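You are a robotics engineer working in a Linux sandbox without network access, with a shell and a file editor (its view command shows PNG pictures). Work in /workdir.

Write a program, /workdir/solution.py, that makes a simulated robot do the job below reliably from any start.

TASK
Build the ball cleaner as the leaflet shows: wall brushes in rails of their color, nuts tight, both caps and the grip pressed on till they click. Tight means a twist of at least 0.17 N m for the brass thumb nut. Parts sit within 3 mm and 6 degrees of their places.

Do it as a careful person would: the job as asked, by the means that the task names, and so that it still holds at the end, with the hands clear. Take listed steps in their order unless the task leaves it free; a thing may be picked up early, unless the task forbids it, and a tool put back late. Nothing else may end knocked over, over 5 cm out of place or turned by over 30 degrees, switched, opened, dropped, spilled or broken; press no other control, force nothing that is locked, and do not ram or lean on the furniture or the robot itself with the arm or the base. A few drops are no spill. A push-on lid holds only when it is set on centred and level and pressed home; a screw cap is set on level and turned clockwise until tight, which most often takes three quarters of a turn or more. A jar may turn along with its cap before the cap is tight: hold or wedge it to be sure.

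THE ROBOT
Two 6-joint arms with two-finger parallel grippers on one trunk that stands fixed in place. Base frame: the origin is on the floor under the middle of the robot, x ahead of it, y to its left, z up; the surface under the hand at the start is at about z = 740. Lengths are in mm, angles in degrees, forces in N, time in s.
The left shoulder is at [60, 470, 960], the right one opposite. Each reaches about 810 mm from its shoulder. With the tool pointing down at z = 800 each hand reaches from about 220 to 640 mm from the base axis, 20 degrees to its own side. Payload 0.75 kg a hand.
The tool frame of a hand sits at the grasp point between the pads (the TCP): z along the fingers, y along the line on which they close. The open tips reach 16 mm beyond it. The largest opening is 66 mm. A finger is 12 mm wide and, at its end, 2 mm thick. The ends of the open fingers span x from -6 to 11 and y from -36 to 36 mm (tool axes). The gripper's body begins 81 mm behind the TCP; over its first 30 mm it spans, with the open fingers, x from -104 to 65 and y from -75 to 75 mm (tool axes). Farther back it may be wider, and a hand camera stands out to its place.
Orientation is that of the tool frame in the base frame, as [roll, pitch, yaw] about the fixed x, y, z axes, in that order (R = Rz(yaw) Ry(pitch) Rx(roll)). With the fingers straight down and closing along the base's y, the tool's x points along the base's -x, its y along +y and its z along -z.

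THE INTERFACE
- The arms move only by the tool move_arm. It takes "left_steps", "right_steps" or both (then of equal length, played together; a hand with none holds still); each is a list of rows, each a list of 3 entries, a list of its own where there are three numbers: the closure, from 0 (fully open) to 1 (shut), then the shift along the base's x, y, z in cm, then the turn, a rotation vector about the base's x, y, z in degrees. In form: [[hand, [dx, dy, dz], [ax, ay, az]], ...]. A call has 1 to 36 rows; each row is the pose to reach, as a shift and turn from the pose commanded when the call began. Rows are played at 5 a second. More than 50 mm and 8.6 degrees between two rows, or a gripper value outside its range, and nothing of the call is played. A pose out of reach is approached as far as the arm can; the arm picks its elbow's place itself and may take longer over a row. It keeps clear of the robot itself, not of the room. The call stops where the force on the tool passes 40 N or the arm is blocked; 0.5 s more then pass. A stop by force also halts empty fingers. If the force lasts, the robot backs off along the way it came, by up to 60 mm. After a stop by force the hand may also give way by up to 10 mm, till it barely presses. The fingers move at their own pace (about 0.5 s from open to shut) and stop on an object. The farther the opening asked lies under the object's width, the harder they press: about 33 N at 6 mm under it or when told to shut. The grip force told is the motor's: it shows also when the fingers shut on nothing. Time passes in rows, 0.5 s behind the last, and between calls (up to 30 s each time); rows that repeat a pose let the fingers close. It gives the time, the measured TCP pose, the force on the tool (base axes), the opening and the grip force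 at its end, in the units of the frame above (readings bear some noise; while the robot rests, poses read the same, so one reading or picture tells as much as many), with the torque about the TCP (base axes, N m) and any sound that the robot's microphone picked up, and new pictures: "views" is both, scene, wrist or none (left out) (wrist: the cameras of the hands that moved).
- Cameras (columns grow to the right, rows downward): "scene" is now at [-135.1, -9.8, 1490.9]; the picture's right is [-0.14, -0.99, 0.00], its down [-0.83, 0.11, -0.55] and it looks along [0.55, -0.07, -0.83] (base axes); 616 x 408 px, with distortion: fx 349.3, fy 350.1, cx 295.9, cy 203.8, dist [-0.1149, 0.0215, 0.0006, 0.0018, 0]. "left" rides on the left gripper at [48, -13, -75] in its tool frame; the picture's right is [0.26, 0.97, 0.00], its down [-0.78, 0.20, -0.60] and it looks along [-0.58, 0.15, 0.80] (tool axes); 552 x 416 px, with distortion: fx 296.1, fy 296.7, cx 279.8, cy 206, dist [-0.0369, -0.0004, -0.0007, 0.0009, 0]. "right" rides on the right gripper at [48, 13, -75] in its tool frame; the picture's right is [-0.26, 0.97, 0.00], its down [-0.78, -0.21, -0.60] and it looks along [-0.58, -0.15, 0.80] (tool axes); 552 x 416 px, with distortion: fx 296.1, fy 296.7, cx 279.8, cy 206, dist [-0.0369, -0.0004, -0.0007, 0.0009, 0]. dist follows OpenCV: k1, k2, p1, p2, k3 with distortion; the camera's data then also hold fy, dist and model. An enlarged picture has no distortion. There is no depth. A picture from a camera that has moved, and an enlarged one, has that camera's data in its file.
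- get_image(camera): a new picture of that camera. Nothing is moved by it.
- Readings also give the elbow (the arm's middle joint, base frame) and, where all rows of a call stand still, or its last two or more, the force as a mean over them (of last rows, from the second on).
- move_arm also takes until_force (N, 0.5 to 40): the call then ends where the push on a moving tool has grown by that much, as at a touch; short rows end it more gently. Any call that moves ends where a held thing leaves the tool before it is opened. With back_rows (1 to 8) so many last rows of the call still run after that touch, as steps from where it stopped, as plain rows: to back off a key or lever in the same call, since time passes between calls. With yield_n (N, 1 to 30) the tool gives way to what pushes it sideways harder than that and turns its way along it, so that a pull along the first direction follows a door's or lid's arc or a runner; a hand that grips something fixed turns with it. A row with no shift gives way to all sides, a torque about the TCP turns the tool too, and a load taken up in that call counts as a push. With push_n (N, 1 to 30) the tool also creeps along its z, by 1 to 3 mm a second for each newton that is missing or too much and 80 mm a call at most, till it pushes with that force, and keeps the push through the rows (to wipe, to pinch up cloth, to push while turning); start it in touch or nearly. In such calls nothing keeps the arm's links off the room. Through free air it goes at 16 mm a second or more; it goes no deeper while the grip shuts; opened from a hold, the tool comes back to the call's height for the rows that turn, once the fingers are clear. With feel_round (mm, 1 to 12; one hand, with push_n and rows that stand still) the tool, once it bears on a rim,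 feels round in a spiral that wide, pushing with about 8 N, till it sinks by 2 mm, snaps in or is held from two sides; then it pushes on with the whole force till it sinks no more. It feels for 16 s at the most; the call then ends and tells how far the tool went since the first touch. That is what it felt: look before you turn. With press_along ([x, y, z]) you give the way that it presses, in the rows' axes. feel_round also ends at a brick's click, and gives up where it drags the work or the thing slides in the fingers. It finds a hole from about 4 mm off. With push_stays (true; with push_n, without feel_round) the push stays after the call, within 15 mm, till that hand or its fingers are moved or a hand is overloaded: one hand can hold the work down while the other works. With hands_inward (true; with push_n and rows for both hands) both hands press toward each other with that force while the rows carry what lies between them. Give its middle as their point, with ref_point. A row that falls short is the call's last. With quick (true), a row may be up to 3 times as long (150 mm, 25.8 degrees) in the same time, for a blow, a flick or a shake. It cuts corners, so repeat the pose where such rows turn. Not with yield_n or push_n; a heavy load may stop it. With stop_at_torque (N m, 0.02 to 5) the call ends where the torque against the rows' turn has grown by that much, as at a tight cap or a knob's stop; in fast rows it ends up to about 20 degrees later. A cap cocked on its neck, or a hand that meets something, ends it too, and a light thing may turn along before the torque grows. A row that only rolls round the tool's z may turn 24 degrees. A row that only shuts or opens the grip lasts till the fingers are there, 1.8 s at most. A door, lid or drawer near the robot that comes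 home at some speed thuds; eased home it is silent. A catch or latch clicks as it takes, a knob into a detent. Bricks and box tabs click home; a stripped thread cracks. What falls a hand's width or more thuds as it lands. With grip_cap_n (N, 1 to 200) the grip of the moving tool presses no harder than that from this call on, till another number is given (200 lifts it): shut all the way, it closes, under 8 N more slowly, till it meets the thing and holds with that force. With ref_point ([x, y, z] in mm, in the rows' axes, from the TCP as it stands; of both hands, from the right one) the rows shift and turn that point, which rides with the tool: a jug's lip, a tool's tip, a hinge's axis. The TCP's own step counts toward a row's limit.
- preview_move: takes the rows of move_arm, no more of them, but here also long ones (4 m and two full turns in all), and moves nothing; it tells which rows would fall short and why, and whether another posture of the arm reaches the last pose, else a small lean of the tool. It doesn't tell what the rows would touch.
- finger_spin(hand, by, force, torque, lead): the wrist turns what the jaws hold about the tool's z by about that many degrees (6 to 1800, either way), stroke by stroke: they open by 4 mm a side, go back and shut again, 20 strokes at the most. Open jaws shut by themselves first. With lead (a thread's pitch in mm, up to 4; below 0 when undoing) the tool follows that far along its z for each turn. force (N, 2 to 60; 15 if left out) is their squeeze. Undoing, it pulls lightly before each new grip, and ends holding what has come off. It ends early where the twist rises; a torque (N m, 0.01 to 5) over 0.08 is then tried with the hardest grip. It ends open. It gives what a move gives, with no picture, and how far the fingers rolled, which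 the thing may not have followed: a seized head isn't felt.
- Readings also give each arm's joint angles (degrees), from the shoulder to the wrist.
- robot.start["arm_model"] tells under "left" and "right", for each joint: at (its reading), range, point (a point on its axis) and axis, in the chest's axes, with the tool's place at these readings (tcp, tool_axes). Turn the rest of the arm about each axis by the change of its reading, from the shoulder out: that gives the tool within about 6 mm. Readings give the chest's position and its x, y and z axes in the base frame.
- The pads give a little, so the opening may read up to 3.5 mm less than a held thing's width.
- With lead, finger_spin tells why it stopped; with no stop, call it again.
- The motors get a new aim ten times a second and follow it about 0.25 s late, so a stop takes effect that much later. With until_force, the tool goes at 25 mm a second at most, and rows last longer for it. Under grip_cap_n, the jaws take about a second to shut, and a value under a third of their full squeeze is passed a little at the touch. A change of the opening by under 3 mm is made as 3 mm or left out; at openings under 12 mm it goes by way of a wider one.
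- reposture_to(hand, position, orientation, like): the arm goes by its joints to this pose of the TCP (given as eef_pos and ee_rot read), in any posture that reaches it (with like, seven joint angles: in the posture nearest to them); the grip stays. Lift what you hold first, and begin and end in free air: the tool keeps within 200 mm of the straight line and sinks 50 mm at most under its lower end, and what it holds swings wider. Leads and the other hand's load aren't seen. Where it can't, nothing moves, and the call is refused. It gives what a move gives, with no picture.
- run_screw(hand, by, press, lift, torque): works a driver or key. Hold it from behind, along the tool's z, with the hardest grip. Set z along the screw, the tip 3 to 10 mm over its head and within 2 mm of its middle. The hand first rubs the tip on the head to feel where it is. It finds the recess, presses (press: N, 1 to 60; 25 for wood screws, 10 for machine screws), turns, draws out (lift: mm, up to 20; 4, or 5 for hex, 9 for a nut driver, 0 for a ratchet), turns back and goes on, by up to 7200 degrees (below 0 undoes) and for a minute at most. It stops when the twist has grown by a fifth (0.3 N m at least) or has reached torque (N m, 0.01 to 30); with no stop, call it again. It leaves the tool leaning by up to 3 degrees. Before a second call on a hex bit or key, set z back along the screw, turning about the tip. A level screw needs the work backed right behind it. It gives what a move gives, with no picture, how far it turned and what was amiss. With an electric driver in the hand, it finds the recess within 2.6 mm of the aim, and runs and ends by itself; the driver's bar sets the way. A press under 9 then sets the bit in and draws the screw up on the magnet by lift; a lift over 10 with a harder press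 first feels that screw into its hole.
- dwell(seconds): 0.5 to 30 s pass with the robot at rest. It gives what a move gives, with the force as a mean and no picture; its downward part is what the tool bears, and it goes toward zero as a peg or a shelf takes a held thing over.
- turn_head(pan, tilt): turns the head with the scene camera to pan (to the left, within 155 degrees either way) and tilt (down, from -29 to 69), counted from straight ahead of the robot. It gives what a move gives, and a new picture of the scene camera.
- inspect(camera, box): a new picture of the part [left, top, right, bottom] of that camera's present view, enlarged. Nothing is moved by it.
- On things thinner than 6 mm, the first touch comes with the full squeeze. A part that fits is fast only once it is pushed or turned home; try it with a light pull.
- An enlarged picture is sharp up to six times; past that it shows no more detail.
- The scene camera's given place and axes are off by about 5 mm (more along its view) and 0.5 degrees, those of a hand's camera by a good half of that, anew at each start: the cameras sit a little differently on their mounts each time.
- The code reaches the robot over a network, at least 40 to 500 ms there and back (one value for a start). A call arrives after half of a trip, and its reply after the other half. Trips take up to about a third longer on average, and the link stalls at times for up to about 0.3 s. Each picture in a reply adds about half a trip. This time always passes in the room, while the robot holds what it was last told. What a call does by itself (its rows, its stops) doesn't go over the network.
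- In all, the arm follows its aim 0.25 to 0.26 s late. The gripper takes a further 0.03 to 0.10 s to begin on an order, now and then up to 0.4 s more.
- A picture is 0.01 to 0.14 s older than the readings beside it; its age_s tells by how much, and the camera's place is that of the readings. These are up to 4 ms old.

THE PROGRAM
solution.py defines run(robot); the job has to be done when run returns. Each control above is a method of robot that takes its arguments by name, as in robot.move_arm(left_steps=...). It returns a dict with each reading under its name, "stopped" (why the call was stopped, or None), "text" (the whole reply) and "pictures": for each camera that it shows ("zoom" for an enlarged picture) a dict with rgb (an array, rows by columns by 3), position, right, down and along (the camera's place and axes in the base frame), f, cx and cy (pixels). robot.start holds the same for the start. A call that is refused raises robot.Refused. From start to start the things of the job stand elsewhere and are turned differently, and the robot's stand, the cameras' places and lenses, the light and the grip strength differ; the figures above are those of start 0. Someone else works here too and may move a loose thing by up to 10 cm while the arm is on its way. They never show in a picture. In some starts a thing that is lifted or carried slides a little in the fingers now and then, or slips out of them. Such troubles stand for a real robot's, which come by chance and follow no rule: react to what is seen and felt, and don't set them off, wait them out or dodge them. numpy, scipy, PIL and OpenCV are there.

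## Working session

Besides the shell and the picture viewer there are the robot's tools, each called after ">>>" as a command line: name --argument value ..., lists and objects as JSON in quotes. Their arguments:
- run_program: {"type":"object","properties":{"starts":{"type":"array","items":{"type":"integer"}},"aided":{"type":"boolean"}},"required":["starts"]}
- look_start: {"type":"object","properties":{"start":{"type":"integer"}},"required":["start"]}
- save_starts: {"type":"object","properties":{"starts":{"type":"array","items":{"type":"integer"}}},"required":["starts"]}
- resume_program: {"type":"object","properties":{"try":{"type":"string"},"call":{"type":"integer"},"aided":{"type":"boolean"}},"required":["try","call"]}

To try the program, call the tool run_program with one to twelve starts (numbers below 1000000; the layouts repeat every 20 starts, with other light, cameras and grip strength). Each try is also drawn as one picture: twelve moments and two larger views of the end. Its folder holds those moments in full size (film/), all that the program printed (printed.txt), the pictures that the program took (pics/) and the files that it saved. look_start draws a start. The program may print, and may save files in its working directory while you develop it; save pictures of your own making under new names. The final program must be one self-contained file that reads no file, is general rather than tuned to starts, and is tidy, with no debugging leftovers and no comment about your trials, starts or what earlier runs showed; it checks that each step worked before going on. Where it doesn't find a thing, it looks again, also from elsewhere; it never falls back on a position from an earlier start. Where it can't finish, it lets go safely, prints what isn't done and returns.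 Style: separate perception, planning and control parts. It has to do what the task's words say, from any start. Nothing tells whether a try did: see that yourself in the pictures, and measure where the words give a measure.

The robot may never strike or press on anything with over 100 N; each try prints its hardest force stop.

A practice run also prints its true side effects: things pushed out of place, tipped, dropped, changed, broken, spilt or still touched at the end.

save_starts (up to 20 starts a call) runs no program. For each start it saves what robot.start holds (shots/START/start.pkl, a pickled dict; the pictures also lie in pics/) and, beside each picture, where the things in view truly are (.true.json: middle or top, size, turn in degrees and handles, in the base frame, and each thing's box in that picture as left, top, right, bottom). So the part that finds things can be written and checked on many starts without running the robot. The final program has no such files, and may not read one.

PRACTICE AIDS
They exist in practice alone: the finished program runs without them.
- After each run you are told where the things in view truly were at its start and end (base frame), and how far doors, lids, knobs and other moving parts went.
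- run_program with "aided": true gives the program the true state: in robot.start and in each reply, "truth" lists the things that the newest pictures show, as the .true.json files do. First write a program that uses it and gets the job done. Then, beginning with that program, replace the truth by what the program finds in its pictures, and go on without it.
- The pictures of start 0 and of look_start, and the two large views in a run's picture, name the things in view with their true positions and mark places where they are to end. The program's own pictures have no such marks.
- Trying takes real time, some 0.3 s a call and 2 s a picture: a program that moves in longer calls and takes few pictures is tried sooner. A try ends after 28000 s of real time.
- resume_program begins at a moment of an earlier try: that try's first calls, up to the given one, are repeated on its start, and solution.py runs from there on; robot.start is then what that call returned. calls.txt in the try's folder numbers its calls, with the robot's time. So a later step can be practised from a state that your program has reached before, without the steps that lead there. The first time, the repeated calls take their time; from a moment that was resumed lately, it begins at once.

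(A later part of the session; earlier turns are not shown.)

```bash
cd /workdir; cat src/b_parts.py src/d_belief.py
```

```text
# =============================================================================
# The kit: shapes of the parts, their seats in the leaflet, and the robot's hand
# =============================================================================

STUDS = [polar(88, angle) for angle in (0, 110, -110)]
RAILS = {45: "blue", -45: "red", -135: "blue", 135: "red"}
PORT = (-46, 0)
CRANK_PIN = (0, -62.5)
FLOOR, RAIL_TOP, RIM, POST_TOP, STUD_TOP = 16, 64, 78, 53, 103


# Each colour beside the table's: its tint, how far that may be off, and its least and most brightness.
Colour = namedtuple("Colour", "tint slack dark bright")
COLOURS = {
    "wood": Colour((1.17, 1.03, 0.81), 0.13, 0.55, 1.2), "cream": Colour((1.05, 1.02, 0.94), 0.09, 1.0, 1.5),
    "black": Colour((1.03, 1.0, 0.97), 0.35, 0.0, 0.4), "grey": Colour((1.05, 1.0, 0.95), 0.18, 0.15, 0.9),
    "steel": Colour((1.04, 1.0, 0.96), 0.17, 0.45, 0.85), "brass": Colour((1.5, 1.12, 0.37), 0.22, 0.3, 0.8),
    "yellow": Colour((1.43, 1.17, 0.4), 0.3, 0.1, 0.6), "orange": Colour((1.73, 0.92, 0.35), 0.25, 0.25, 0.8),
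    "red": Colour((1.9, 0.62, 0.48), 0.33, 0.08, 0.7), "blue": Colour((0.52, 0.88, 1.6), 0.42, 0.08, 0.75),
    "teal": Colour((0.47, 1.28, 1.25), 0.27, 0.2, 0.85), "green": Colour((0.66, 1.45, 0.89), 0.18, 0.3, 0.65),
    "dark green": Colour((0.74, 1.31, 0.95), 0.3, 0.05, 0.5),
}


def tub_shapes():
    shapes = [rounded([(x, y, 19.5) for x in (-75.5, 75.5) for y in (-75.5, 75.5)], 0, 8, "dark green"),
              Round(74.5, 8, 72.5, "dark green"), Round(79, 72.5, RIM, "dark green"), Round(70, FLOOR, RIM),
              Round(4, FLOOR, POST_TOP, "steel")]
    for at in STUDS:
        shapes += [Round(11, 8, RIM, "dark green", at), Round(3, RIM, STUD_TOP - 1, "steel", at)]
    heights = (FLOOR, RAIL_TOP)
    for angle, colour in RAILS.items():
        shapes += [block((56.5, 69.5), (-24.5, 24.5), heights, colour, angle),
                   block((59.75, 66.25), (-20.25, 20.25), heights, None, angle),
                   block((55, 60), (-16, 16), heights, None, angle)]
    return shapes


def ears(colour):
    return [shape for at in STUDS for shape in (Round(11, 0, 5, colour, at), Round(3.9, 0, 5, None, at))]


def wall_brush(colour, bristles):
    return [block((-3, 3), (-20, 20), (0, 60), colour),
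            block((-13, -3), (-12, 12), (4, 48), bristles, edges=False)]


def rotor_shapes():
    paddles = [block((0, 44), (-1.75, 1.75), (1, 28), "orange", angle) for angle in (60, 180, -60)]
    return paddles + [Round(10.5, 0, 30, "orange"), Round(6, 30, 69, "steel"),
                      block((-4.25, 4.25), (-4.25, 4.25), (69, 79.5), "steel"), Round(3, 79.5, 87.5, "steel")]


# `period` is the turn after which a thing looks the same again: 0 for a round one.
Kind = namedtuple("Kind", "model period")
KINDS = {
    "board": Kind(Model([block((-140, 140), (-160, 160), (0, 9), "wood")], 6, 1.5), 180),
    "tub": Kind(Model(tub_shapes(), 3, 1), 360),
    "floor brush": Kind(Model([Round(47, 0, 2.5, "black"), Round(45, 2.5, 13, "yellow", edges=False),
                               Round(11.5, 2.5, 24, "black"), Round(4.4, 0, 24)]), 0),
    "red wall brush": Kind(Model(wall_brush("red", "black")), 360),
    "blue wall brush": Kind(Model(wall_brush("blue", "grey")), 360),
    "rotor": Kind(Model(rotor_shapes()), 360),
    "seal ring": Kind(Model([Round(79.5, 0, 5, "black"), Round(70.3, 0, 5)] + ears("black"), 3), 360),
    "lid": Kind(Model([Round(79, 0, 5, "cream"), Round(10.2, 0, 5), Round(25, 5, 17, "cream", PORT),
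                       Round(22, 0, 17, None, PORT)] + ears("cream"), 3), 360),
    "nut": Kind(Model([Round(6.75, 0, 7, "brass"), Round(12.4, 7, 17, "brass")], 2), 0),
    "port cap": Kind(Model([Round(29, 0, 11.5, "green"), Round(27, 11.5, 13, "green", edges=False)]), 0),
    "bushing": Kind(Model([Round(9.5, 0, 6.5, "teal"), Round(14.9, 6.5, 19, "teal"), Round(6.4, 0, 19)], 2), 0),
    "crank": Kind(Model([rounded([(0, 0, 12), (*CRANK_PIN, 9)], 0, 10, "steel"),
                         block((-4.6, 4.6), (-4.6, 4.6), (0, 10)), Round(4, 10, 34, "steel", CRANK_PIN)], 2), 360),
    "shaft cap": Kind(Model([Round(10.3, 0, 12.5, "black"), Round(5, 12.5, 15.5, "black", edges=False)], 2), 0),
    "grip": Kind(Model([Round(10.8, 0, 31, "red"), Round(12.4, 31, 37, "red"),
                        Round(6, 37, 40, "red", edges=False)], 2), 0),
}
KIT = ["board", "board", "tub", "lid", "seal ring", "floor brush", "rotor", *["red wall brush", "blue wall brush"] * 2,
       "port cap", "crank", "grip", "bushing", "nut", "nut", "nut", "shaft cap"]
ON_PEGS = {"seal ring": 12, "lid": 12}


def finger(side):
    """The blade and the root of one finger, from the middle of its pad."""
    def mirrored(points):
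        return [(x, side * y, z) for x, y, z in points]

    blade = [(x, y, 17.7) for x in (-2.2, 8.8) for y in (0, 3)]
    blade += [(x, y, -41.3) for x, y in ((21.3, 0), (-21.7, 3), (21.3, 26), (-21.7, 26))]
    lines = (((7.9, 0.3, 16.7), (-1.5, 0.3, 16.7)), ((7.9, 1.5, 16.7), (16.9, 16.9, -24.3)),
             ((-1.5, 0, 16.7), (-15.6, 3.8, -24.3)))
    root = [(x, y, z) for y in (3, 36)
            for x, z in ((19, -35), (27, -41), (32, -54), (32, -79), (-28, -79), (-20, -39))]
    return Wedge(mirrored(blade), [mirrored(line) for line in lines]), Wedge(mirrored(root))


FINGERS = {side: finger(side) for side in (-1, 1)}


def fingers(width):
    return [(lump, pose((0, side * width / 2, 0))) for side in (-1, 1) for lump in FINGERS[side]]


def box(xs, ys, zs):
    return Wedge([(x, y, z) for x in xs for y in ys for z in zs])


PALM = [box((-104, 65), (-40, 40), (-81, -150)), box((-35, 35), (-75, 75), (-75, -125)),
        box((-40, 40), (-40, 40), (-125, -235)), box((35, 70), (-35, 35), (-62, -90))]
DOWN = pose(rotation=np.diag([-1.0, 1.0, -1.0]))
PINCH = np.array([3.0, 0.0, 11.0])
TIP = 6.7
OPEN = 66.0


def hand_pose(spot, yaw=0.0, lean=0.0):
    """The tool's pose with the fingers' pinch at a spot; it leans toward its camera."""
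    return upright(*spot, yaw) @ pose(rotation=turn((0, -lean, 0))) @ DOWN @ pose(-PINCH)


# =============================================================================
# Perception: what is believed about all poses, with their errors
# =============================================================================


class Belief:
    """One Kalman filter over the errors of the arms, the cameras and the things."""

    def __init__(self):
        self.cov = np.zeros((0, 0))
        self.owners = []

    def add(self, owner, cov):
        slot = slice(len(self.cov), len(self.cov) + len(cov))
        self.cov = block_diag(self.cov, cov)
        self.owners.append(owner)
        return slot

    def redefine(self, slot, rows, cov=0):
        """Makes some errors a mix of the present ones, plus new noise."""
        change = np.eye(len(self.cov))
        change[slot] = rows
        self.cov = change @ self.cov @ change.T
        self.cov[slot, slot] += cov

    def learn(self, rows, before, shift, after):
        """Takes in that a mix of errors with covariance `before` is `shift`, with covariance `after`."""
        gain = self.cov @ rows.T @ np.linalg.inv(before)
        self.cov -= gain @ (before - after) @ gain.T
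        self.cov = (self.cov + self.cov.T) / 2
        change = gain @ shift
        for owner in self.owners:
            owner.correct(change[owner.slot])


class Frame:
    """A frame that rides on another one; the belief holds the error of its pose there."""

    def __init__(self, belief, parent, local, cov):
        self.belief, self.parent, self.local = belief, parent, local
        self.slot = belief.add(self, cov)

    @property
    def pose(self):
        return self.parent.pose @ self.local if self.parent else self.local

    def rows(self):
        """How the belief's errors move this frame, in its own axes."""
        rows = np.zeros((6, len(self.belief.cov)))
        rows[:, self.slot] = np.eye(6)
        return rows + adjoint(inverse(self.local)) @ self.parent.rows() if self.parent else rows

    def correct(self, change):
        self.local = self.local @ twist_pose(change)

    def seen_from(self, other):
        """Its pose in another frame, and how the belief's errors change that."""
        local = inverse(other.pose) @ self.pose
        return local, self.rows() - adjoint(inverse(local)) @ other.rows()

    def ride_on(self, parent):
        self.local, rows = self.seen_from(parent)
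        self.parent = parent
        self.belief.redefine(self.slot, rows)

    def put(self, parent, local, cov):
        """Forgets what was known of it."""
        self.parent, self.local = parent, local
        self.belief.redefine(self.slot, 0, cov)

    def loosen(self, cov):
        self.belief.cov[self.slot, self.slot] += cov

    def constrain(self, mixes, shifts, sigmas):
        """Takes in that some mixes of its own twist have the given values, within `sigmas`."""
        rows = np.zeros((len(mixes), len(self.belief.cov)))
        rows[:, self.slot] = mixes
        before = rows @ self.belief.cov @ rows.T + spread(*sigmas)
        self.belief.learn(rows, before, np.asarray(shifts, float), 0 * before)


class Thing(Frame):
    """A part, a board or the tub; it has no parent as long as it is not found.

    `doubt` is the covariance of how it may shift unnoticed, and `grasp` tells how it was last held.
    """

    def __init__(self, belief, name):
        super().__init__(belief, None, np.eye(4), np.eye(6))
        self.name = name
        self.model, self.period = KINDS[name]
        self.doubt = self.grasp = None

    @property
    def root(self):
        """The lowest thing of the stack that it stands in."""
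        return self.parent.root if isinstance(self.parent, Thing) else self

    @property
    def corners(self):
        box = np.array(np.meshgrid(*zip(self.model.low, self.model.high))).reshape(3, -1).T
        return apply(self.pose, box)

    def rides_on(self, frame):
        return self.parent is frame or isinstance(self.parent, Thing) and self.parent.rides_on(frame)


class Chain:
    """The kinematics of one arm, as the robot gives them."""

    JOINTS = [0, 1, 3, 4, 5, 6]

    def __init__(self, model, chest):
        self.rest, self.limits = (np.array(model[key])[self.JOINTS] for key in ("at", "range"))
        self.points = apply(chest, np.array(model["point"])[self.JOINTS])
        self.axes = np.array(model["axis"])[self.JOINTS] @ chest[:3, :3].T
        self.axes /= np.linalg.norm(self.axes, axis=1, keepdims=True)
        tool_axes = Rotation.from_matrix(np.transpose(model["tool_axes"])).as_matrix()
        self.tool = chest @ pose(model["tcp"], tool_axes)

    def links(self, joints):
        """The tool's pose, and a point on each joint's axis with its direction."""
        moved, points, axes = np.eye(4), [], []
        for point, axis, angle in zip(self.points, self.axes, joints - self.rest):
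            points.append(apply(moved, point))
            axes.append(moved[:3, :3] @ axis)
            rotation = turn(axis * angle)
            moved = moved @ pose(point - rotation @ point, rotation)
        return moved @ self.tool, np.array(points), np.array(axes)

    def forward(self, joints):
        """The tool's pose, and its twist in its own axes for a degree of each joint."""
        tool, points, axes = self.links(joints)
        shifts = np.radians(np.cross(axes, tool[:3, 3] - points))
        return tool, np.hstack([shifts @ tool[:3, :3], axes @ tool[:3, :3]]).T

    def levers(self, joints):
        """The lever with which the hand's weight turns each joint."""
        tool, points, axes = self.links(joints)
        return -np.cross(axes, apply(tool, (0, 0, -110)) - points)[:, 2]

    def guess(self, goal):
        """An elbow-up posture from which to solve for a pose."""
        def bearing(tool):
            away = apply(tool, (0, 0, -200)) - self.points[0]
            return np.degrees(np.arctan2(away[1], away[0]))

        swing = self.rest[0] + wrap(bearing(goal) - bearing(self.tool)) * self.axes[0, 2]
        joints = np.array([swing, 35, 90, 0, 55, 0])
        tool, motion = self.forward(joints)
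        joints[5] = yaw_of(inverse(tool) @ goal) * motion[5, 5]
        return joints

    def solve(self, goal, joints):
        """Joint angles near `joints` that give this pose, or None."""
        joints, worth = np.array(joints, float), np.array([1, 1, 1, 3, 3, 3.0])
        for _ in range(40):
            tool, motion = self.forward(joints)
            miss, motion = worth * pose_twist(inverse(tool) @ goal), worth[:, None] * motion
            if np.abs(miss).max() < 0.01:
                return joints
            step = np.linalg.solve(motion.T @ motion + 0.01 * np.eye(6), motion.T @ miss)
            joints += step * min(1, 25 / np.abs(step).max())
            joints[2] = max(joints[2], self.limits[2, 0])
        return None


class Linkage:
    """Where an arm's wrist truly is: its joint readings with errors that are learnt from pictures.

    Each joint has a fixed offset, a sag under its load, and a rest that drifts as the arm moves.
    """

    OFFSET = np.array([1.5, 1.5, 1.5, 2.5, 2.5, 2.5])
    SAG = np.array([0.01, 1.0, 1.0, 1.5, 1.5, 0.01])
    DRIFT = np.array([0.15, 0.15, 0.2, 0.35, 0.35, 0.35])

    def __init__(self, belief, chain, joints):
        self.belief, self.chain, self.joints = belief, chain, joints
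        self.errors = np.zeros((3, 6))
        self.slot = belief.add(self, spread(*self.OFFSET, *self.SAG, *self.DRIFT))
        self._pose = None

    def shares(self, joints):
        """How much of each kind of error each joint shows in this posture."""
        return np.array([np.ones(6), self.chain.levers(joints) / (400, 400, 300, 100, 100, 100), np.ones(6)])

    def true_joints(self, joints):
        return joints + (self.errors * self.shares(joints)).sum(0)

    @property
    def pose(self):
        if self._pose is None:
            self._pose = self.chain.links(self.true_joints(self.joints))[0]
        return self._pose

    def rows(self):
        motion = self.chain.forward(self.true_joints(self.joints))[1]
        rows = np.zeros((6, len(self.belief.cov)))
        rows[:, self.slot] = np.hstack([motion * share for share in self.shares(self.joints)])
        return rows

    def correct(self, change):
        self.errors += change.reshape(3, 6)
        self._pose = None

    def read(self, joints):
        kept = np.exp(-np.linalg.norm(joints - self.joints) / 60)
        drift = slice(self.slot.stop - 6, self.slot.stop)
        self.belief.redefine(drift, kept * np.eye(len(self.belief.cov))[drift],
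                             (1 - kept ** 2) * spread(*self.DRIFT))
        self.errors[2] *= kept
        self.joints, self._pose = joints, None

    def solve(self, goal, guess):
        """The readings at which the wrist truly has this pose, or None."""
        true = self.chain.solve(goal, self.true_joints(guess))
        if true is None:
            return None
        joints = true
        for _ in range(2):
            joints = joints + true - self.true_joints(joints)
        return joints
```

```bash
cd /workdir; cat src/c_vision.py src/e_scene.py
```

```text
# =============================================================================
# Perception: fitting the models to pictures
# =============================================================================

Fit = namedtuple("Fit", "pose cov share count")


class Picture:
    """One picture with its lens, the camera's pose as read, and its edges."""

    def __init__(self, data):
        self.rgb = np.asarray(data["rgb"])
        self.focal = np.array([data["f"], data.get("fy") or data["f"]])
        self.centre = np.array([data["cx"], data["cy"]])
        self.dist = np.zeros(5) if data.get("dist") is None else np.asarray(data["dist"], float)
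        axes = np.column_stack([data["right"], data["down"], data["along"]])
        self.read = pose(data["position"], Rotation.from_matrix(axes).as_matrix())
        self.size = np.array(self.rgb.shape[1::-1])
        self.smooth = cv2.GaussianBlur(self.rgb.astype(np.float32), (0, 0), 0.7)
        tones = 40 * np.log(self.smooth + 40)
        slopes = [cv2.Sobel(tones, cv2.CV_32F, *axis, scale=0.125) for axis in ((1, 0), (0, 1))]
        self.tensor = [(slopes[a] * slopes[b]).sum(2) for a, b in ((0, 0), (0, 1), (1, 1))]
        self.grain = max(0.25, float(np.sqrt(np.percentile((self.tensor[0] + self.tensor[2])[::3, ::3], 50))))
        self._gaps, self._likeness = None, {}

    def project(self, points):
        x, y = (points[:, :2] / np.maximum(points[:, 2:], 1)).T
        k1, k2, p1, p2, _ = self.dist
        r2 = np.minimum(x * x + y * y, 3.0)
        gain = 1 + r2 * (k1 + r2 * k2)
        bent = np.c_[x * gain + 2 * p1 * x * y + p2 * (r2 + 2 * x * x),
                     y * gain + 2 * p2 * x * y + p1 * (r2 + 2 * y * y)]
        return bent * self.focal + self.centre

    def rays(self, pixels):
        """Directions of some pixels in the camera's frame, at unit depth."""
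        lens = np.array([[self.focal[0], 0, self.centre[0]], [0, self.focal[1], self.centre[1]], [0, 0, 1]])
        flat = cv2.undistortPoints(np.asarray(pixels, float).reshape(-1, 1, 2), lens, self.dist)[:, 0]
        return np.c_[flat, np.ones(len(flat))]

    def shows(self, points, margin=3):
        pixels = self.project(points)
        return (points[:, 2] > 20) & np.all((pixels > margin) & (pixels < self.size - 1 - margin), axis=1)

    @property
    def gaps(self):
        """For eight edge directions, each pixel's distance from the nearest such edge."""
        if self._gaps is None:
            xx, xy, yy = (cv2.GaussianBlur(part, (0, 0), 0.8) for part in self.tensor)
            strength = np.sqrt(np.hypot(xx - yy, 2 * xy))
            angle = 0.5 * np.arctan2(2 * xy, xx - yy)
            slopes = [(100 * strength * f(angle)).astype(np.int16) for f in (np.cos, np.sin)]
            limit = 100 * (0.5 + 1.5 * self.grain)
            edges = cv2.Canny(*slopes, 0.7 * limit, limit, L2gradient=True) > 0
            self._gaps = np.stack([
                cv2.distanceTransform((~(edges & (np.abs(wrap(np.degrees(angle) - 22.5 * k, 180)) < 20)))
                                      .astype(np.uint8), cv2.DIST_L2, 3) for k in range(8)])
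        return self._gaps

    def indices(self, points):
        """Rows and columns of the pixels in which points of any array shape lie."""
        pixels = np.clip(self.project(points.reshape(-1, 3)) + 0.5, 0, self.size - 1).astype(int)
        return pixels[:, 1].reshape(points.shape[:-1]), pixels[:, 0].reshape(points.shape[:-1])

    def likeness(self, name, white):
        """How much each pixel looks like a colour, from 0 to 1."""
        if name not in self._likeness:
            colour, balanced = COLOURS[name], (self.smooth + 1) / white.astype(np.float32)
            brightness = balanced.mean(2)
            off = np.square(balanced / brightness[..., None] - np.float32(colour.tint)).sum(2) / colour.slack ** 2
            beyond = (brightness - np.clip(brightness, colour.dark, colour.bright)) / 0.07
            self._likeness[name] = np.exp(-off ** 2 - beyond ** 2)
        return self._likeness[name]

    def colour_share(self, points, colours, white):
        """How well points, along the last axis of an array, show their colours."""
        rows, columns = self.indices(points)
        return np.mean([self.likeness(name, white)[rows[..., i], columns[..., i]]
                        for i, name in enumerate(colours)], axis=0)

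    def edges_across(self, pixels, normals, reach):
        """Offsets and weights of the five strongest edges on a line across each pixel."""
        steps = np.arange(-reach - 2, reach + 3, dtype=np.float32)
        tones = 0
        for side in (-1.5, 0, 1.5):
            origins = pixels + side * normals[:, ::-1] * (1, -1)
            xs, ys = ((origins[:, k, None] + normals[:, k, None] * steps).astype(np.float32) for k in (0, 1))
            tones = tones + cv2.remap(self.smooth, xs, ys, cv2.INTER_LINEAR, borderMode=cv2.BORDER_REPLICATE)
        tones = tones * 40 / (tones.mean(1, keepdims=True) + 120)
        slope = np.linalg.norm(tones[:, 2:] - tones[:, :-2], axis=2) / 2
        before, here, after = slope[:, :-2], slope[:, 1:-1], slope[:, 2:]
        peaks = np.where((here > before) & (here >= after), here, 0)
        offsets = steps[2:-2] + 0.5 * (before - after) / np.minimum(before - 2 * here + after, -1e-6)
        best = np.argsort(-peaks, axis=1)[:, :5]
        peaks = np.maximum(np.take_along_axis(peaks, best, 1) - self.grain, 0) ** 2
        weights = peaks / (peaks + (0.4 + self.grain) ** 2) * (peaks / (peaks[:, :1] + 1e-9)) ** 0.15
        return np.where(peaks > 0, np.take_along_axis(offsets, best, 1), 99), weights


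class Outline:
    """The edge points of a rigid group of models that a camera sees.

    `members` are (model, pose in the group) and `blockers` are (model, pose in the camera's frame).
    """

    def __init__(self, picture, members, placed, blockers=(), limit=700):
        self.picture = picture
        eye = inverse(placed)[:3, 3]
        found = []
        for model, where in members:
            points, tangents, beside = model.edges(apply(inverse(where), eye))
            found.append((apply(where, points), tangents @ where[:3, :3].T, apply(where, beside)))
        points, tangents, beside = (np.vstack(column) for column in zip(*found))
        seen = np.flatnonzero(picture.shows(apply(placed, points)))
        seen = seen[thinned(len(seen), 2 * limit)]
        hiding = [member for member in members if isinstance(member[0], Model)]
        for model, where in hiding + [(model, inverse(placed) @ at) for model, at in blockers]:
            if len(seen):
                local = inverse(where)
                seen = seen[~model.hides(apply(local, beside[seen]), apply(local, eye))]
        seen = seen[thinned(len(seen), limit)]
        self.points, self.tangents = points[seen], tangents[seen]

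    def __len__(self):
        return len(self.points)

    def view(self, placed):
        """Pixels, edge normals, and the pixels' motion for each unit of twist."""
        spots = apply(placed, self.points)
        pixels = self.picture.project(spots)
        by_shift = np.stack([self.picture.project(spots + 0.01 * axis) - pixels
                             for axis in placed[:3, :3].T], axis=2) / 0.01
        by_turn = np.radians(np.cross(self.points[:, None], by_shift))
        runs = np.einsum("nij,nj->ni", by_shift, self.tangents)
        normals = runs[:, ::-1] * (1, -1) / (np.linalg.norm(runs, axis=1, keepdims=True) + 1e-9)
        return pixels, normals, np.concatenate([by_shift, by_turn], axis=2)


def thinned(count, limit):
    """Indices of at most `limit` of `count` things, spread over all of them."""
    return np.sort(np.random.default_rng(0).permutation(count)[:limit])


def sector(normals):
    return np.round(np.degrees(np.arctan2(normals[:, 1], normals[:, 0])) / 22.5).astype(int) % 8


def sweep(picture, white, model, turns, spots, step):
    """Tries a model at many spots and turns, all in the camera's frame; returns poses, best first."""
    middle, tried = spots.mean(0), []
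    slack = 1.5 + step * picture.focal[0] / middle[2]
    for rotation in turns:
        placed = pose(middle, rotation)
        points, colours = model.surface(inverse(placed)[:3, 3], 40)
        points = points @ rotation.T
        rough = picture.colour_share(spots[:, None] + points[:8], colours[:8], white)
        likely = spots[np.argsort(-rough)[:max(60, len(spots) // 12)]]
        outline = Outline(picture, [(model, np.eye(4))], placed, limit=90)
        if len(outline):
            pixels = picture.indices(likely[:, None] + outline.points @ rotation.T)
            gaps = picture.gaps[(sector(outline.view(placed)[1]), *pixels)]
            scores = picture.colour_share(likely[:, None] + points, colours, white) \
                + np.maximum(1 - gaps / slack, 0).mean(1)
            tried += [(scores[i], pose(likely[i], rotation)) for i in np.argsort(-scores)[:30]]
    return [placed for score, placed in sorted(tried, key=lambda entry: -entry[0]) if score > 0.6]


def search(outline, placed, cov, keep=4):
    """Draws poses from the prior and returns the few whose edges lie nearest to the picture's."""
    picture, random = outline.picture, np.random.default_rng(0)
    pixels, normals, motion = (part[thinned(len(outline), 200)] for part in outline.view(placed))
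    root = np.linalg.cholesky(cov)
    motion = (motion @ root).astype(np.float32)
    scatter = np.sqrt(np.square(motion).sum((1, 2)).mean())
    direction = sector(normals)

    def cost(draws, slack):
        spots = pixels[:, :, None] + motion @ draws.T.astype(np.float32) + 0.5
        xs, ys = (np.clip(spots[:, k].astype(int), 0, picture.size[k] - 1) for k in (0, 1))
        gaps = np.minimum(picture.gaps[direction[:, None], ys, xs] / slack, 1)
        return gaps.mean(0) + 0.004 * np.square(draws).sum(1)

    def distinct(draws, costs, count, apart):
        order = np.argsort(costs)[:400]
        draws, shifts = draws[order], motion[::10] @ draws[order].T
        free, chosen = np.ones(len(draws), bool), []
        while free.any() and len(chosen) < count:
            chosen.append(np.argmax(free))
            free &= np.sqrt(np.square(shifts - shifts[..., chosen[-1], None]).sum(1).mean(0)) > apart
        return draws[chosen]

    draws = 1.3 * random.standard_normal((2500, 6))
    draws[0] = 0
    slack = max(3.0, 0.35 * scatter)
    seeds = distinct(draws, cost(draws, slack), 10, 0.7 * slack)
    stiffness = np.einsum("nij,nik->jk", motion, motion) / len(motion)
    while True:
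        step = np.linalg.cholesky(np.linalg.inv(stiffness / (0.3 * slack) ** 2 + 4 * np.eye(6)))
        slack = max(2.5, 0.75 * slack)
        draws = seeds[:, None] + random.standard_normal((len(seeds), 80, 6)) @ step.T
        draws[:, 0] = seeds
        costs = cost(draws.reshape(-1, 6), slack).reshape(len(seeds), -1)
        seeds = draws[np.arange(len(seeds)), costs.argmin(1)]
        if slack == 2.5:
            return [root @ seed for seed in distinct(seeds, costs.min(1), keep, 2.0)]


def refine(outline, prior, cov, twist, windows=(2.5, 1.8, 1.2, 0.9)):
    """Pulls the outline onto the nearest edges; returns the twist, its information and the support."""
    stiffness = np.linalg.inv(cov)
    for window in windows:
        pixels, normals, motion = outline.view(prior @ twist_pose(twist))
        offsets, strengths = outline.picture.edges_across(pixels, normals, int(3 * window) + 1)
        rows = np.einsum("ni,nij->nj", normals, motion)
        worth = min(1.0, 60 / len(outline)) / 0.6 ** 2
        change = np.zeros(6)
        for _ in range(4):
            nearness = strengths * np.exp(-0.5 * np.square((offsets - (rows @ change)[:, None]) / window))
            weights = worth * nearness / (nearness.sum(1, keepdims=True) + 0.15)
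            information = rows.T @ (rows * weights.sum(1, keepdims=True))
            pull = rows.T @ (weights * offsets).sum(1)
            change = np.linalg.solve(information + stiffness, pull - stiffness @ twist)
        twist = twist + change
    return twist, information, float(nearness.max(1).mean())


def fit(picture, members, prior, cov, blockers=()):
    """The pose of a group of models in the camera's frame, from a prior with its covariance.

    The result's share tells how much of the outline lies on edges of the picture.
    """
    outline = Outline(picture, members, prior, blockers)
    if len(outline) < 12:
        return Fit(prior, cov, 0.0, len(outline))
    stiffness = np.linalg.inv(cov)
    tries = [refine(outline, prior, cov, seed) for seed in [np.zeros(6)] + search(outline, prior, cov)]
    twist = max(tries, key=lambda found: found[2] - 0.004 * found[0] @ stiffness @ found[0])[0]
    outline = Outline(picture, members, prior @ twist_pose(twist), blockers)
    if len(outline) < 12:
        return Fit(prior, cov, 0.0, len(outline))
    twist, information, share = refine(outline, prior, cov, twist, (1.8, 1.2, 0.9, 0.9))
    return Fit(prior @ twist_pose(twist), np.linalg.inv(information + stiffness), share, len(outline))


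# =============================================================================
# Perception: finding and following the things in pictures
# =============================================================================

Shot = namedtuple("Shot", "picture camera")
Area = namedtuple("Area", "middle half")
TABLE_HEIGHT = 740.0
TABLE = Area((500, 0), (250, 560))
TILES = [Area((x, y), (165, 210)) for x in (310, 610) for y in (0, 390, -390)]
GOOD_SHARE, ENOUGH_POINTS = 0.48, 25


def standing(shift, yaw):
    """Covariance of a thing that stands flat."""
    return spread(shift, shift, 0.15, 0.08, 0.08, yaw)


def grid(area, step):
    """Spots that cover an area."""
    axes = [np.arange(centre - reach, centre + reach + step / 2, step) for centre, reach in zip(*area)]
    return np.array(np.meshgrid(*axes)).reshape(2, -1).T


def on_table(area, step):
    return np.insert(grid(area, step), 2, TABLE_HEIGHT, axis=1)


def table_colour(shot):
    """The colour that the bare table has in a picture, beside which all others are judged."""
    spots = apply(inverse(shot.camera.pose), on_table(TABLE, 12))
    samples = shot.picture.smooth[shot.picture.indices(spots[shot.picture.shows(spots)])]
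    blueness = samples[:, 2] / samples.sum(1)
    pale = samples.sum(1) > 0.8 * np.median(samples.sum(1))
    return np.median(samples[pale & (blueness >= np.percentile(blueness[pale], 65))], axis=0)


class Scene:
    """The things on the table and the three cameras that see them."""

    def __init__(self, body, belief):
        self.body, self.belief = body, belief
        self.table = Frame(belief, None, upright(z=TABLE_HEIGHT), spread(0.01, 0.01, 2, 0.01, 0.01, 0.01))
        self.head = Frame(belief, None, np.eye(4), np.eye(6))
        self.kit = [Thing(belief, name) for name in KIT]
        self.tub = self.kit[KIT.index("tub")]
        self.overview, self.white = None, None

    @property
    def things(self):
        return [thing for thing in self.kit if thing.root.parent]

    @property
    def missing(self):
        return [thing for thing in self.kit if not thing.parent and thing.name != "board"]

    def named(self, name):
        return [thing for thing in self.things if thing.name == name]

    def turn_head(self, pan, tilt):
        self.overview = Picture(self.body.call("turn_head", pan=pan, tilt=tilt)["pictures"]["scene"])
        self.head.put(None, self.overview.read, spread(5, 5, 8, 0.5, 0.5, 0.5))
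        self.white = table_colour(Shot(self.overview, self.head))

    def hand_shot(self, arm):
        reply = self.body.call("get_image", camera=arm.side)
        return Shot(Picture(reply["pictures"][arm.side]), arm.camera)

    def zoom(self, points, margin=15):
        """An enlarged scene picture that shows some points."""
        spots = apply(inverse(self.head.pose), points)
        pixels, size = self.overview.project(spots), self.overview.size
        half = np.ptp(pixels, axis=0) / 2 + margin * self.overview.focal / spots[:, 2].mean()
        half = size / 2 * np.clip(np.max(2 * half / size), 1 / 7, 1)
        middle = np.clip((pixels.min(0) + pixels.max(0)) / 2, half, size - half)
        box = np.r_[middle - half, middle + half].round().astype(int).tolist()
        return Shot(Picture(self.body.call("inspect", camera="scene", box=box)["pictures"]["zoom"]), self.head)

    def blockers(self, shot, seen=()):
        """All that can hide the things `seen`, in the camera's frame."""
        lumps = [(thing.model, thing.pose) for thing in self.things if thing not in seen and thing.name != "board"]
        for arm in self.body.arms:
            lumps += [(lump, arm.tool.pose @ at) for lump, at in fingers(arm.width)]
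            lumps += [] if shot.camera is arm.camera else arm.lumps()
        to_camera = inverse(shot.camera.pose)
        return [(lump, to_camera @ at) for lump, at in lumps + [(TRUNK, np.eye(4))]]

    def match(self, shot, frame, members, blockers, doubt=None):
        """Fits models that ride on a frame to a picture and learns from a good fit; returns the fit.

        Where the frame fits clearly better once `doubt` is allowed for, it is taken to have shifted.
        """
        prior, rows = frame.seen_from(shot.camera)
        points = np.vstack([apply(at, model.points) for model, at in members])
        sight = np.r_[(points.min(0) + points.max(0)) / 2 - inverse(prior)[:3, 3], 0, 0, 0]
        sight *= 0.001 + 0.15 / np.linalg.norm(np.ptp(points, axis=0))
        cov = rows @ self.belief.cov @ rows.T + spread(0.1, 0.1, 0.1, 0.1, 0.1, 0.1) + np.outer(sight, sight)
        found = fit(shot.picture, members, prior, cov, blockers)
        if doubt is not None and found.share < 0.8 and found.count >= ENOUGH_POINTS:
            shifted = fit(shot.picture, members, prior, cov + doubt, blockers)
            if shifted.share > max(found.share + 0.08, GOOD_SHARE) and shifted.count >= ENOUGH_POINTS:
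                frame.loosen(doubt)
                found, cov = shifted, cov + doubt
        if found.share >= GOOD_SHARE:
            self.belief.learn(rows, cov, pose_twist(inverse(prior) @ found.pose), found.cov)
        return found

    def measure(self, shot, thing, doubt=None):
        """Measures a thing with all that rides on it; tells whether it is there, or None if it is hidden."""
        group = [thing] + [other for other in self.things if other.rides_on(thing)]
        members = [(member.model, inverse(thing.pose) @ member.pose) for member in group]
        found = self.match(shot, thing, members, self.blockers(shot, group), thing.doubt if doubt is None else doubt)
        return True if found.share >= GOOD_SHARE else False if found.count >= ENOUGH_POINTS else None

    def calibrate(self, arm, picture):
        """Finds how a hand's camera sits, from its view of its own fingers."""
        return self.match(Shot(picture, arm.camera), arm.tool, fingers(arm.width), ()).share >= GOOD_SHARE

    def support(self, spots):
        """What lies under each spot, as an index into the table and the boards, and its height."""
        index, heights = np.zeros(len(spots), int), np.full(len(spots), self.table.pose[2, 3])
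        for i, board in enumerate(self.named("board")):
            local = apply(inverse(board.pose), np.c_[spots, heights])[:, :2]
            over = np.all(np.abs(local) < board.model.high[:2], axis=1)
            index[over], heights[over] = i + 1, board.pose[2, 3] + board.model.high[2]
        return index, heights

    def explained(self, shot, points):
        """Tells for points in the camera's frame whether a known thing lies on their line of sight."""
        met = np.zeros(len(points), bool)
        for thing in self.things:
            if thing.name != "board":
                local = inverse(thing.pose) @ shot.camera.pose
                met |= thing.model.trace(np.tile(local[:3, 3], (len(points), 1)), apply(local, 2 * points)).any(1)
        return met

    def candidates(self, shot, thing, area):
        """Poses in an area at which a picture shows a thing like this one, each with its score."""
        picture, to_camera, model = shot.picture, inverse(shot.camera.pose), thing.model
        white = self.white if shot.camera is self.head else table_colour(shot)
        size = np.linalg.norm(model.high - model.low)
        step = max(3.0, size / 45)
        spots = grid(area, step)
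        for twin in self.named(thing.name):
            spots = spots[np.linalg.norm(spots - twin.pose[:2, 3], axis=1) > 0.9 * min((model.high - model.low)[:2])]
        heights = self.table.pose[2, 3] if thing.name in ("board", "tub") else self.support(spots)[1]
        spots = apply(to_camera, np.c_[spots, np.zeros(len(spots)) + heights + ON_PEGS.get(thing.name, 0)])
        spots = spots[picture.shows(spots)]
        if not len(spots):
            return []
        yaw_step = max(6.0, np.degrees(3 * step / size))
        turns = [to_camera[:3, :3] @ turn((0, 0, yaw)) for yaw in np.arange(0, thing.period or 1, yaw_step)]
        cov = spread(step, step, 4 if thing.name in ON_PEGS else 0.3, 0.3, 0.3, 0.6 * yaw_step if thing.period else 0.01)
        blockers = self.blockers(shot, self.things)
        seeds, found = [], []
        for placed in sweep(picture, white, model, turns, spots, step):
            twists = [pose_twist(inverse(seed) @ placed) for seed in seeds]
            if any(np.linalg.norm(twist[:3]) < size / 4 and abs(twist[5]) < 25 for twist in twists):
                continue
            points, colours = model.surface(inverse(placed)[:3, 3], 80)
            if thing.name != "board" and self.explained(shot, apply(placed, points)).mean() > 0.6:
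                continue
            seeds.append(placed)
            result = fit(picture, [(model, np.eye(4))], placed, cov, blockers)
            result = fit(picture, [(model, np.eye(4))], result.pose, cov, blockers)
            colour = picture.colour_share(apply(result.pose, points), colours, white)
            if colour > 0.5 and result.share > 0.5:
                found.append((colour / 3 + result.share, shot.camera.pose @ result.pose))
            if len(seeds) == 6:
                break
        return found

    def rest(self, thing, found):
        """Takes a thing to stand where it was found, on the table or on a board."""
        index = 0 if thing.name in ("board", "tub") else self.support(found[None, :2, 3])[0][0]
        parent = ([self.table] + self.named("board"))[index]
        local = inverse(parent.pose) @ found
        height = parent.model.high[2] if index else 0
        cov = standing(12, 4 if thing.period else 0.01)
        if thing.name in ON_PEGS:
            height, cov = max(height, local[2, 3]), cov + spread(0, 0, 4, 0.3, 0.3, 0)
        thing.put(parent, upright(*local[:2, 3], height, yaw_of(local) if thing.period else 0), cov)
        thing.doubt = standing(4, 3 if thing.period else 0.01)

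    def comb(self, shot, area, things):
        """Looks in an area for some things that are missing."""
        in_vain = set()
        for thing in things:
            found = [] if thing.name in in_vain else self.candidates(shot, thing, area)
            if found:
                self.rest(thing, max(found, key=lambda entry: entry[0])[1])
                self.measure(shot, thing)
            else:
                in_vain.add(thing.name)

    def review(self, base, suspects=()):
        """Takes a close look at the tub or a board; what is gone from there is then missing."""
        shot = self.zoom(np.vstack([base.corners, base.corners + 50 * UP]), 5)
        if not self.measure(shot, base) and base is self.tub:
            shot = self.zoom(base.corners, 110)
            if not self.measure(shot, base, standing(45, 12)):
                base.parent = None
        for thing in self.things:
            if thing.parent is base and base is not self.tub or thing in suspects and thing.rides_on(base):
                there = self.measure(shot, thing)
                if there is False or there is None and thing in suspects:
                    thing.parent = None
        return shot

    def survey(self, suspects=()):
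        """Checks from the head where the things are, and looks for those that are missing."""
        self.comb(Shot(self.overview, self.head), TABLE,
                  [thing for thing in self.kit if thing.name in ("board", "tub") and not thing.parent])
        for base in self.named("tub") + self.named("board"):
            shot = self.review(base, suspects)
            if base is not self.tub:
                self.comb(shot, Area(base.pose[:2, 3], np.ptp(base.corners, axis=0)[:2] / 2), self.missing)
        for thing in suspects:
            if thing.parent is self.table and not self.measure(self.zoom(thing.corners, 60), thing):
                thing.parent = None
        for tile in TILES:
            if self.missing:
                self.comb(self.zoom(on_table(tile, 30), 25), tile, self.missing)
```

```bash
cd /workdir; cat src/ea_plan.py src/f_control.py
```

```text
# =============================================================================
# Planning: where each part goes, and how it is held on the way
# =============================================================================


class Halt(Exception):
    """Something cannot be done; the text says what."""


class Mishap(Halt):
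    """Something did not go as expected, and is worth another try."""


def lifted(goal, height):
    return pose((0, 0, height)) @ goal


class Grasp(namedtuple("Grasp", "spot yaw lean width flat")):
    """How a part is held, in its own frame; `flat` faces also fix its turn in the fingers."""

    @property
    def frame(self):
        return upright(*self.spot, self.yaw)

    @property
    def tool(self):
        return hand_pose(self.spot, self.yaw, self.lean)

    @property
    def opening(self):
        return min(OPEN, self.width + 18)


class Place(namedtuple("Place", "base seat entry leave")):
    """A seat on a base; a part meets it at the height `entry`, and is brought down to `leave`."""

    @property
    def pose(self):
        return self.base.pose @ self.seat

    def height_of(self, part):
        return (inverse(self.pose) @ part.pose)[2, 3]

    def tool_for(self, part, height, aside=(0, 0)):
        """The tool's pose that holds a part at a height over the seat."""
        return self.pose @ pose((*aside, height)) @ inverse(part.local)


def grasps(spots, width, flat=False, leans=(0, 10, 18, 26, 34, 42), best=0):
    """Grasps with their costs, from spots given as (spot, yaw, cost)."""
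    return [(cost + abs(lean - best) / 10, Grasp(spot, yaw, lean, width, flat))
            for spot, yaw, cost in spots for lean in leans]


def all_round(height):
    return [((0, 0, height), yaw, 0) for yaw in range(0, 360, 20)]


BRUSH_GRASPS = grasps([((-1, 0, 55), 0, 0), ((1, 0, 55), 180, 3)], 40, True, (-20, -10, 0, 10, 18, 26, 34, 42), 18)
GRASPS = {
    "tub": grasps([((*polar(74.5, 180), 68), -90, 0)], 9, True, (15,)),
    "floor brush": grasps(all_round(20), 23),
    "red wall brush": BRUSH_GRASPS,
    "blue wall brush": BRUSH_GRASPS,
    "rotor": grasps(all_round(60), 12),
    "seal ring": grasps([((*polar(74.5, ear + side * 24), 3), ear + side * 114, 0)
                         for ear in (0, 110, -110) for side in (-1, 1)], 9, True),
    "lid": grasps([((*PORT, 13), yaw, cost) for yaw, cost in ((30, 0), (-30, 0), (0, 1), (150, 2), (-150, 2))], 49),
    "nut": grasps(all_round(11), 25),
    "port cap": grasps(all_round(9), 58),
    "bushing": grasps(all_round(15), 30),
    "crank": grasps([((0, -16, 9), -90, 0), ((0, -16, 9), 90, 3)], 22.5, True),
    "shaft cap": grasps(all_round(9), 20.6),
    "grip": grasps(all_round(22), 21),
}

# A step sets a part on one of some seats of its base, and leaves it "loose", "pressed" or "screwed".
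Step = namedtuple("Step", "part base seats entry leave finish")
LEAFLET = [
    Step("floor brush", "tub", [upright(z=FLOOR)], POST_TOP - FLOOR, 0, "loose"),
    *[Step(f"{colour} wall brush", "tub", [upright(*polar(62.75, angle), FLOOR, angle)
                                           for angle in RAILS if RAILS[angle] == colour], RAIL_TOP - FLOOR, 18, "loose")
      for colour in ("red", "blue", "red", "blue")],
    Step("rotor", "tub", [upright(z=40)], POST_TOP - 40, 0, "loose"),
    Step("seal ring", "tub", [upright(z=RIM)], STUD_TOP - RIM, 6, "loose"),
    Step("lid", "tub", [upright(z=85)], STUD_TOP - 85, 0, "loose"),
    *[Step("nut", "tub", [upright(*at, 90) for at in STUDS], STUD_TOP - 90, 11, "screwed")] * 3,
    Step("port cap", "lid", [upright(*PORT, 6)], 11, 7, "pressed"),
    Step("bushing", "rotor", [upright(z=43)], 45, 0, "loose"),
    Step("crank", "rotor", [upright(z=69)], 19, 0, "loose"),
    Step("shaft cap", "rotor", [upright(z=81)], 7, 4, "pressed"),
    Step("grip", "crank", [upright(*CRANK_PIN, 12)], 24, 8, "pressed"),
]
WORKPLACE = upright(290, -30, 0, 6)

Plan = namedtuple("Plan", "arm grasp place")


class Planner:
    """Chooses the arm, the grasp and the seat, within reach and clear of all things."""

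    def __init__(self, arms, scene):
        self.arms, self.scene = arms, scene

    def clear(self, tool, opening, but):
        """Tells whether the hand at a pose is free of the table, the boards and all things but one."""
        lumps = [(lump, tool @ at) for lump, at in fingers(opening)] + [(lump, tool) for lump in PALM]
        corners = np.vstack([apply(at, lump.vertices) for lump, at in lumps])
        if np.any(corners[:, 2] < self.scene.support(corners[:, :2])[1] - 1):
            return False
        points = np.vstack([apply(thing.pose, thing.model.points) for thing in self.scene.things
                            if thing is not but and thing.name != "board"])
        points = points[np.linalg.norm(points - tool[:3, 3], axis=1) < 180]
        return not any(lump.meets(apply(inverse(at), points), 1.5) for lump, at in lumps)

    def workable(self, arm, tool, rise, opening, but):
        """Tells whether an arm can come straight down to a pose from some height."""
        if max(arm.stretch(tool), arm.stretch(lifted(tool, rise))) > arm.REACH - 6:
            return False
        postures = [arm.posture(lifted(tool, height)) for height in (0, rise)]
        return all(joints is not None and abs(joints[5]) < 165 for joints in postures) \
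            and self.clear(tool, opening, but)

    def awkwardness(self, arm, tool):
        """A cost for turning the wrist far and for reaching far."""
        away = tool[:3, 3] - arm.shoulder
        twist = wrap(yaw_of(tool @ DOWN) - np.degrees(np.arctan2(away[1], away[0])))
        return (twist / 130) ** 2 + (arm.stretch(tool) / 600) ** 4

    def carry(self, part, start, places, choices):
        """The cheapest plan that takes a part from a pose to one of some places, or None."""
        turns = range(0, 360, 20) if not part.period else [0]
        places = [place._replace(seat=place.seat @ upright(yaw=yaw)) for place in places for yaw in turns]
        picks = [(cost + self.awkwardness(arm, start @ grasp.tool), arm, grasp) for arm in self.arms
                 for cost, grasp in choices if arm.stretch(start @ grasp.tool) < arm.REACH]
        best, least = None, np.inf
        for cost, arm, grasp in sorted(picks, key=lambda pick: pick[0]):
            if cost >= least or not self.workable(arm, start @ grasp.tool, 50, grasp.opening, part):
                continue
            ends = [(cost + self.awkwardness(arm, place.pose @ grasp.tool), place) for place in places]
            for total, place in sorted(ends, key=lambda end: end[0]):
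                tool = lifted(place.pose @ grasp.tool, place.leave)
                if total < least and self.workable(arm, tool, place.entry + 22 - place.leave, grasp.width + 8, part):
                    best, least = Plan(arm, grasp, place), total
        return best

    def free_spots(self, part):
        """Spots on the bare table with room for a part and a hand, those between the arms first."""
        spots = grid((370, 0), (120, 360), 30)
        size = np.abs(np.r_[part.model.low[:2], part.model.high[:2]]).max()
        for thing in self.scene.things:
            if thing is not part:
                local = apply(inverse(thing.pose), np.c_[spots, np.full(len(spots), thing.pose[2, 3])])[:, :2]
                outside = np.maximum(np.maximum(thing.model.low[:2] - local, local - thing.model.high[:2]), 0)
                spots = spots[np.linalg.norm(outside, axis=1) > size + (20 if thing.name == "board" else 45)]
        return sorted(spots, key=lambda spot: np.linalg.norm(spot - part.pose[:2, 3]))

    def plan(self, part, step):
        """A plan that carries a part to its seat, or else to a spot from where it can be carried there."""
        base = self.scene.named(step.base)[0]
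        taken = [other.local[:2, 3] for other in self.scene.named(part.name) if other.parent is base]
        places = [Place(base, seat, step.entry, step.leave) for seat in step.seats
                  if all(np.linalg.norm(seat[:2, 3] - spot) > 15 for spot in taken)]
        choices = GRASPS[part.name]
        final = choices
        if step.finish == "screwed":
            final = [(cost, grasp._replace(spot=apply(grasp.frame, (-PINCH[0], 0, 0))))
                     for cost, grasp in choices if grasp.lean == 0]
        direct = self.carry(part, part.pose, places, final)
        if direct:
            return direct
        for spot in self.free_spots(part)[:40]:
            for yaw in range(0, 360, 90) if part.period else [0]:
                stop = Place(self.scene.table, upright(*spot, 0, yaw), 0, 0)
                first = self.carry(part, stop.pose, places, final) and self.carry(part, part.pose, [stop], choices)
                if first:
                    return first
        raise Halt(f"no hand can bring the {part.name} to its seat")


# =============================================================================
# Control: moving two soft arms
# =============================================================================


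class Arm:
    """One arm: its readings, its estimated tool and camera, and the aim that its motors hold.

    A joint sags from its aim and rests anywhere within a friction band, so the aim has to lead it.
    """

    BAND = np.array([0.28, 0.72, 0.32, 0.15, 0.15, 0.27])
    SAG = np.array([0, 0.23, 0.2, 1.3, 1.3, 0]) / 100
    STIFFNESS = np.array([1.5, 2.0, 2.0, 0.45, 0.45, 0.25])
    REACH = 588.0

    def __init__(self, side, start, belief):
        self.side, self.sign = side, 1 if side == "left" else -1
        chest = pose(start["chest position"], np.transpose(start["chest axes"]))
        self.chain = Chain(start["arm_model"][side], chest)
        self.shoulder = self.chain.points[1]
        self.linkage = Linkage(belief, self.chain, self.chain.rest)
        self.read(start)
        self.tool = Frame(belief, self.linkage, np.eye(4), spread(1.5, 1.5, 2, 0.5, 0.5, 0.5))
        mount = inverse(self.reading) @ Picture(start["pictures"][side]).read
        self.camera = Frame(belief, self.tool, mount, spread(3, 3, 3, 0.4, 0.4, 0.4))
        self.aim, self.opening = self.joints, self.width

    def read(self, reply):
        def value(name):
            return np.array(reply[f"{self.side}_{name}"], float)

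        self.reading = pose(value("eef_pos"), Rotation.from_euler("xyz", value("ee_rot"), True).as_matrix())
        self.force, self.torque = value("force"), value("torque")
        self.width, self.squeeze = float(value("grip_width")), float(value("gripper_force"))
        rounded_joints = value("joint angles")[Chain.JOINTS]
        joints = self.chain.solve(self.reading, rounded_joints)
        self.joints = rounded_joints if joints is None else joints
        self.linkage.read(self.joints)

    def tool_at(self, joints):
        return self.chain.links(self.linkage.true_joints(joints))[0] @ self.tool.local

    def stretch(self, goal):
        """How far the wrist is from the shoulder with the tool at this pose."""
        return np.linalg.norm(apply(goal, (0, 0, -200)) - self.shoulder)

    def posture(self, goal, near=None):
        """Joint readings that put the tool truly at this pose, or None."""
        joints = self.linkage.solve(goal @ inverse(self.tool.local), self.chain.guess(goal) if near is None else near)
        if near is None and joints is not None:
            joints[5] = wrap(joints[5])
        low, high = self.chain.limits.T
        return joints if joints is not None and np.all((joints > low + 1) & (joints < high - 1)) else None

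    def line(self, goal, start=None):
        """Postures along a straight way of the tool, from a posture to a pose."""
        way = [self.joints if start is None else start]
        first = self.tool_at(way[0])
        twist = pose_twist(inverse(first) @ goal)
        count = int(max(np.linalg.norm(twist[:3]) / 12, np.linalg.norm(twist[3:]) / 8)) + 1
        for share in np.arange(1, count + 1) / count:
            way.append(self.posture(first @ twist_pose(share * twist), way[-1]))
            if way[-1] is None:
                raise Halt(f"the {self.side} arm cannot reach {goal[:3, 3].round()}")
        return way

    def effort(self, way, speed):
        """How many rows each stretch of a way needs at a speed in mm for each row."""
        tools = [self.chain.links(joints)[0] for joints in way]
        steps = np.array([pose_twist(inverse(a) @ b) for a, b in zip(tools, tools[1:])])
        return np.maximum(np.linalg.norm(steps[:, :3], axis=1) / speed,
                          np.linalg.norm(steps[:, 3:], axis=1) / min(7.0, speed / 2.5)) + 1e-6

    def paced(self, way, speed):
        """One posture for each row, starting and ending gently."""
        rows = np.r_[0, np.cumsum(self.effort(way, speed))]
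        count = int(np.ceil(rows[-1] + 1.5))
        paces = np.minimum(1, np.minimum(np.arange(count) + 1, np.arange(count)[::-1] + 0.5) / 2)
        marks = np.cumsum(paces) / paces.sum() * rows[-1]
        return np.column_stack([np.interp(marks, rows, column) for column in np.transpose(way)])

    def leading(self, postures):
        """The aims that draw the joints through these postures against their friction."""
        aims, lead, resting = [], np.zeros(6), self.joints
        for joints in postures:
            moving = np.abs(joints - resting) > 0.03
            lead = np.where(moving, np.sign(joints - resting) * self.BAND, lead)
            resting = np.where(moving, joints, resting)
            aims.append(joints + lead)
        return aims

    def straining(self, force):
        """How far the aim must lie beyond the joints to push with a force."""
        tool, points, axes = self.chain.links(self.joints)
        return np.cross(axes, tool[:3, 3] - points) @ force / 1000 / self.STIFFNESS

    def slack(self):
        """How far the aim lies from the joints, as the force reading tells."""
        points, axes = self.chain.links(self.joints)[1:]
        torques = np.r_[np.cross(axes, points[4] - points)[:3] @ self.force / 1000, axes[3:] @ self.torque]
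        return -torques / self.STIFFNESS

    def rows(self, aims):
        """The aims as rows of move_arm."""
        start, *tools = (self.chain.links(aim - self.SAG * self.chain.levers(aim))[0] for aim in [self.aim, *aims])
        return [[float(np.clip(1 - self.opening / OPEN, 0, 1)), ((tool - start)[:3, 3] / 10).tolist(),
                 turn_vector(tool[:3, :3] @ start[:3, :3].T).tolist()] for tool in tools]

    def lumps(self):
        """The arm and the hand as lumps that can hide things, with their poses."""
        points = self.chain.links(self.joints)[1]
        cube = np.array(np.meshgrid(*[(-1, 1)] * 3)).reshape(3, -1).T
        limbs = [(Wedge(np.vstack([points[a] + 38 * cube, points[b] + 38 * cube])), np.eye(4))
                 for a, b in ((1, 2), (2, 4))]
        return limbs + [(lump, self.tool.pose) for lump in PALM]


class Body:
    """The robot's controls; every reply updates both arms."""

    def __init__(self, robot, belief):
        self.robot = robot
        self.left, self.right = self.arms = [Arm(side, robot.start, belief) for side in ("left", "right")]
        self.clicks = 0

    def call(self, control, **arguments):
        reply = getattr(self.robot, control)(**arguments)
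        if "left_eef_pos" in reply:
            for arm in self.arms:
                arm.read(reply)
        self.clicks += reply["text"].count("click")
        return reply

    def play(self, tracks, **options):
        """Plays a list of aims for each arm; returns the last reply."""
        length = max(len(aims) for aims in tracks.values())
        tracks = {arm: list(aims) + [aims[-1]] * (length - len(aims)) for arm, aims in tracks.items()}
        first = 0
        while True:
            last = min(length, first + 36)
            while any(np.abs(aims[last - 1] - arm.aim)[[0, 5]].sum() > 160 for arm, aims in tracks.items()):
                last -= 1
            steps = {f"{arm.side}_steps": arm.rows(aims[first:last]) for arm, aims in tracks.items()}
            reply = self.call("move_arm", **steps, **options)
            for arm, aims in tracks.items():
                arm.aim = arm.joints + arm.slack() if reply["stopped"] else aims[last - 1]
            if reply["stopped"] or last == length:
                return reply
            first = last

    def follow(self, ways, speed=32, free=True, **options):
        """Draws the arms along ways of postures; after a free move each joint trails its aim by its band."""
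        tracks = {arm: arm.leading(arm.paced(way, speed)) for arm, way in ways.items()}
        before = {arm: arm.joints for arm in ways}
        reply = self.play(tracks, **options)
        if free and not reply["stopped"]:
            for arm, way in ways.items():
                lead = tracks[arm][-1] - way[-1]
                slid = (np.abs(arm.joints - before[arm]) > 0.15) & (np.abs(lead) > 0.01)
                slack = np.where(slid, lead, np.clip(arm.aim - arm.joints, -arm.BAND, arm.BAND))
                arm.aim = arm.joints + slack
        return reply

    def grip(self, openings, **options):
        """Opens or shuts hands that stand still."""
        for arm, opening in openings.items():
            arm.opening = opening
        return self.play({arm: [arm.aim] * 3 for arm in openings}, **options)
```

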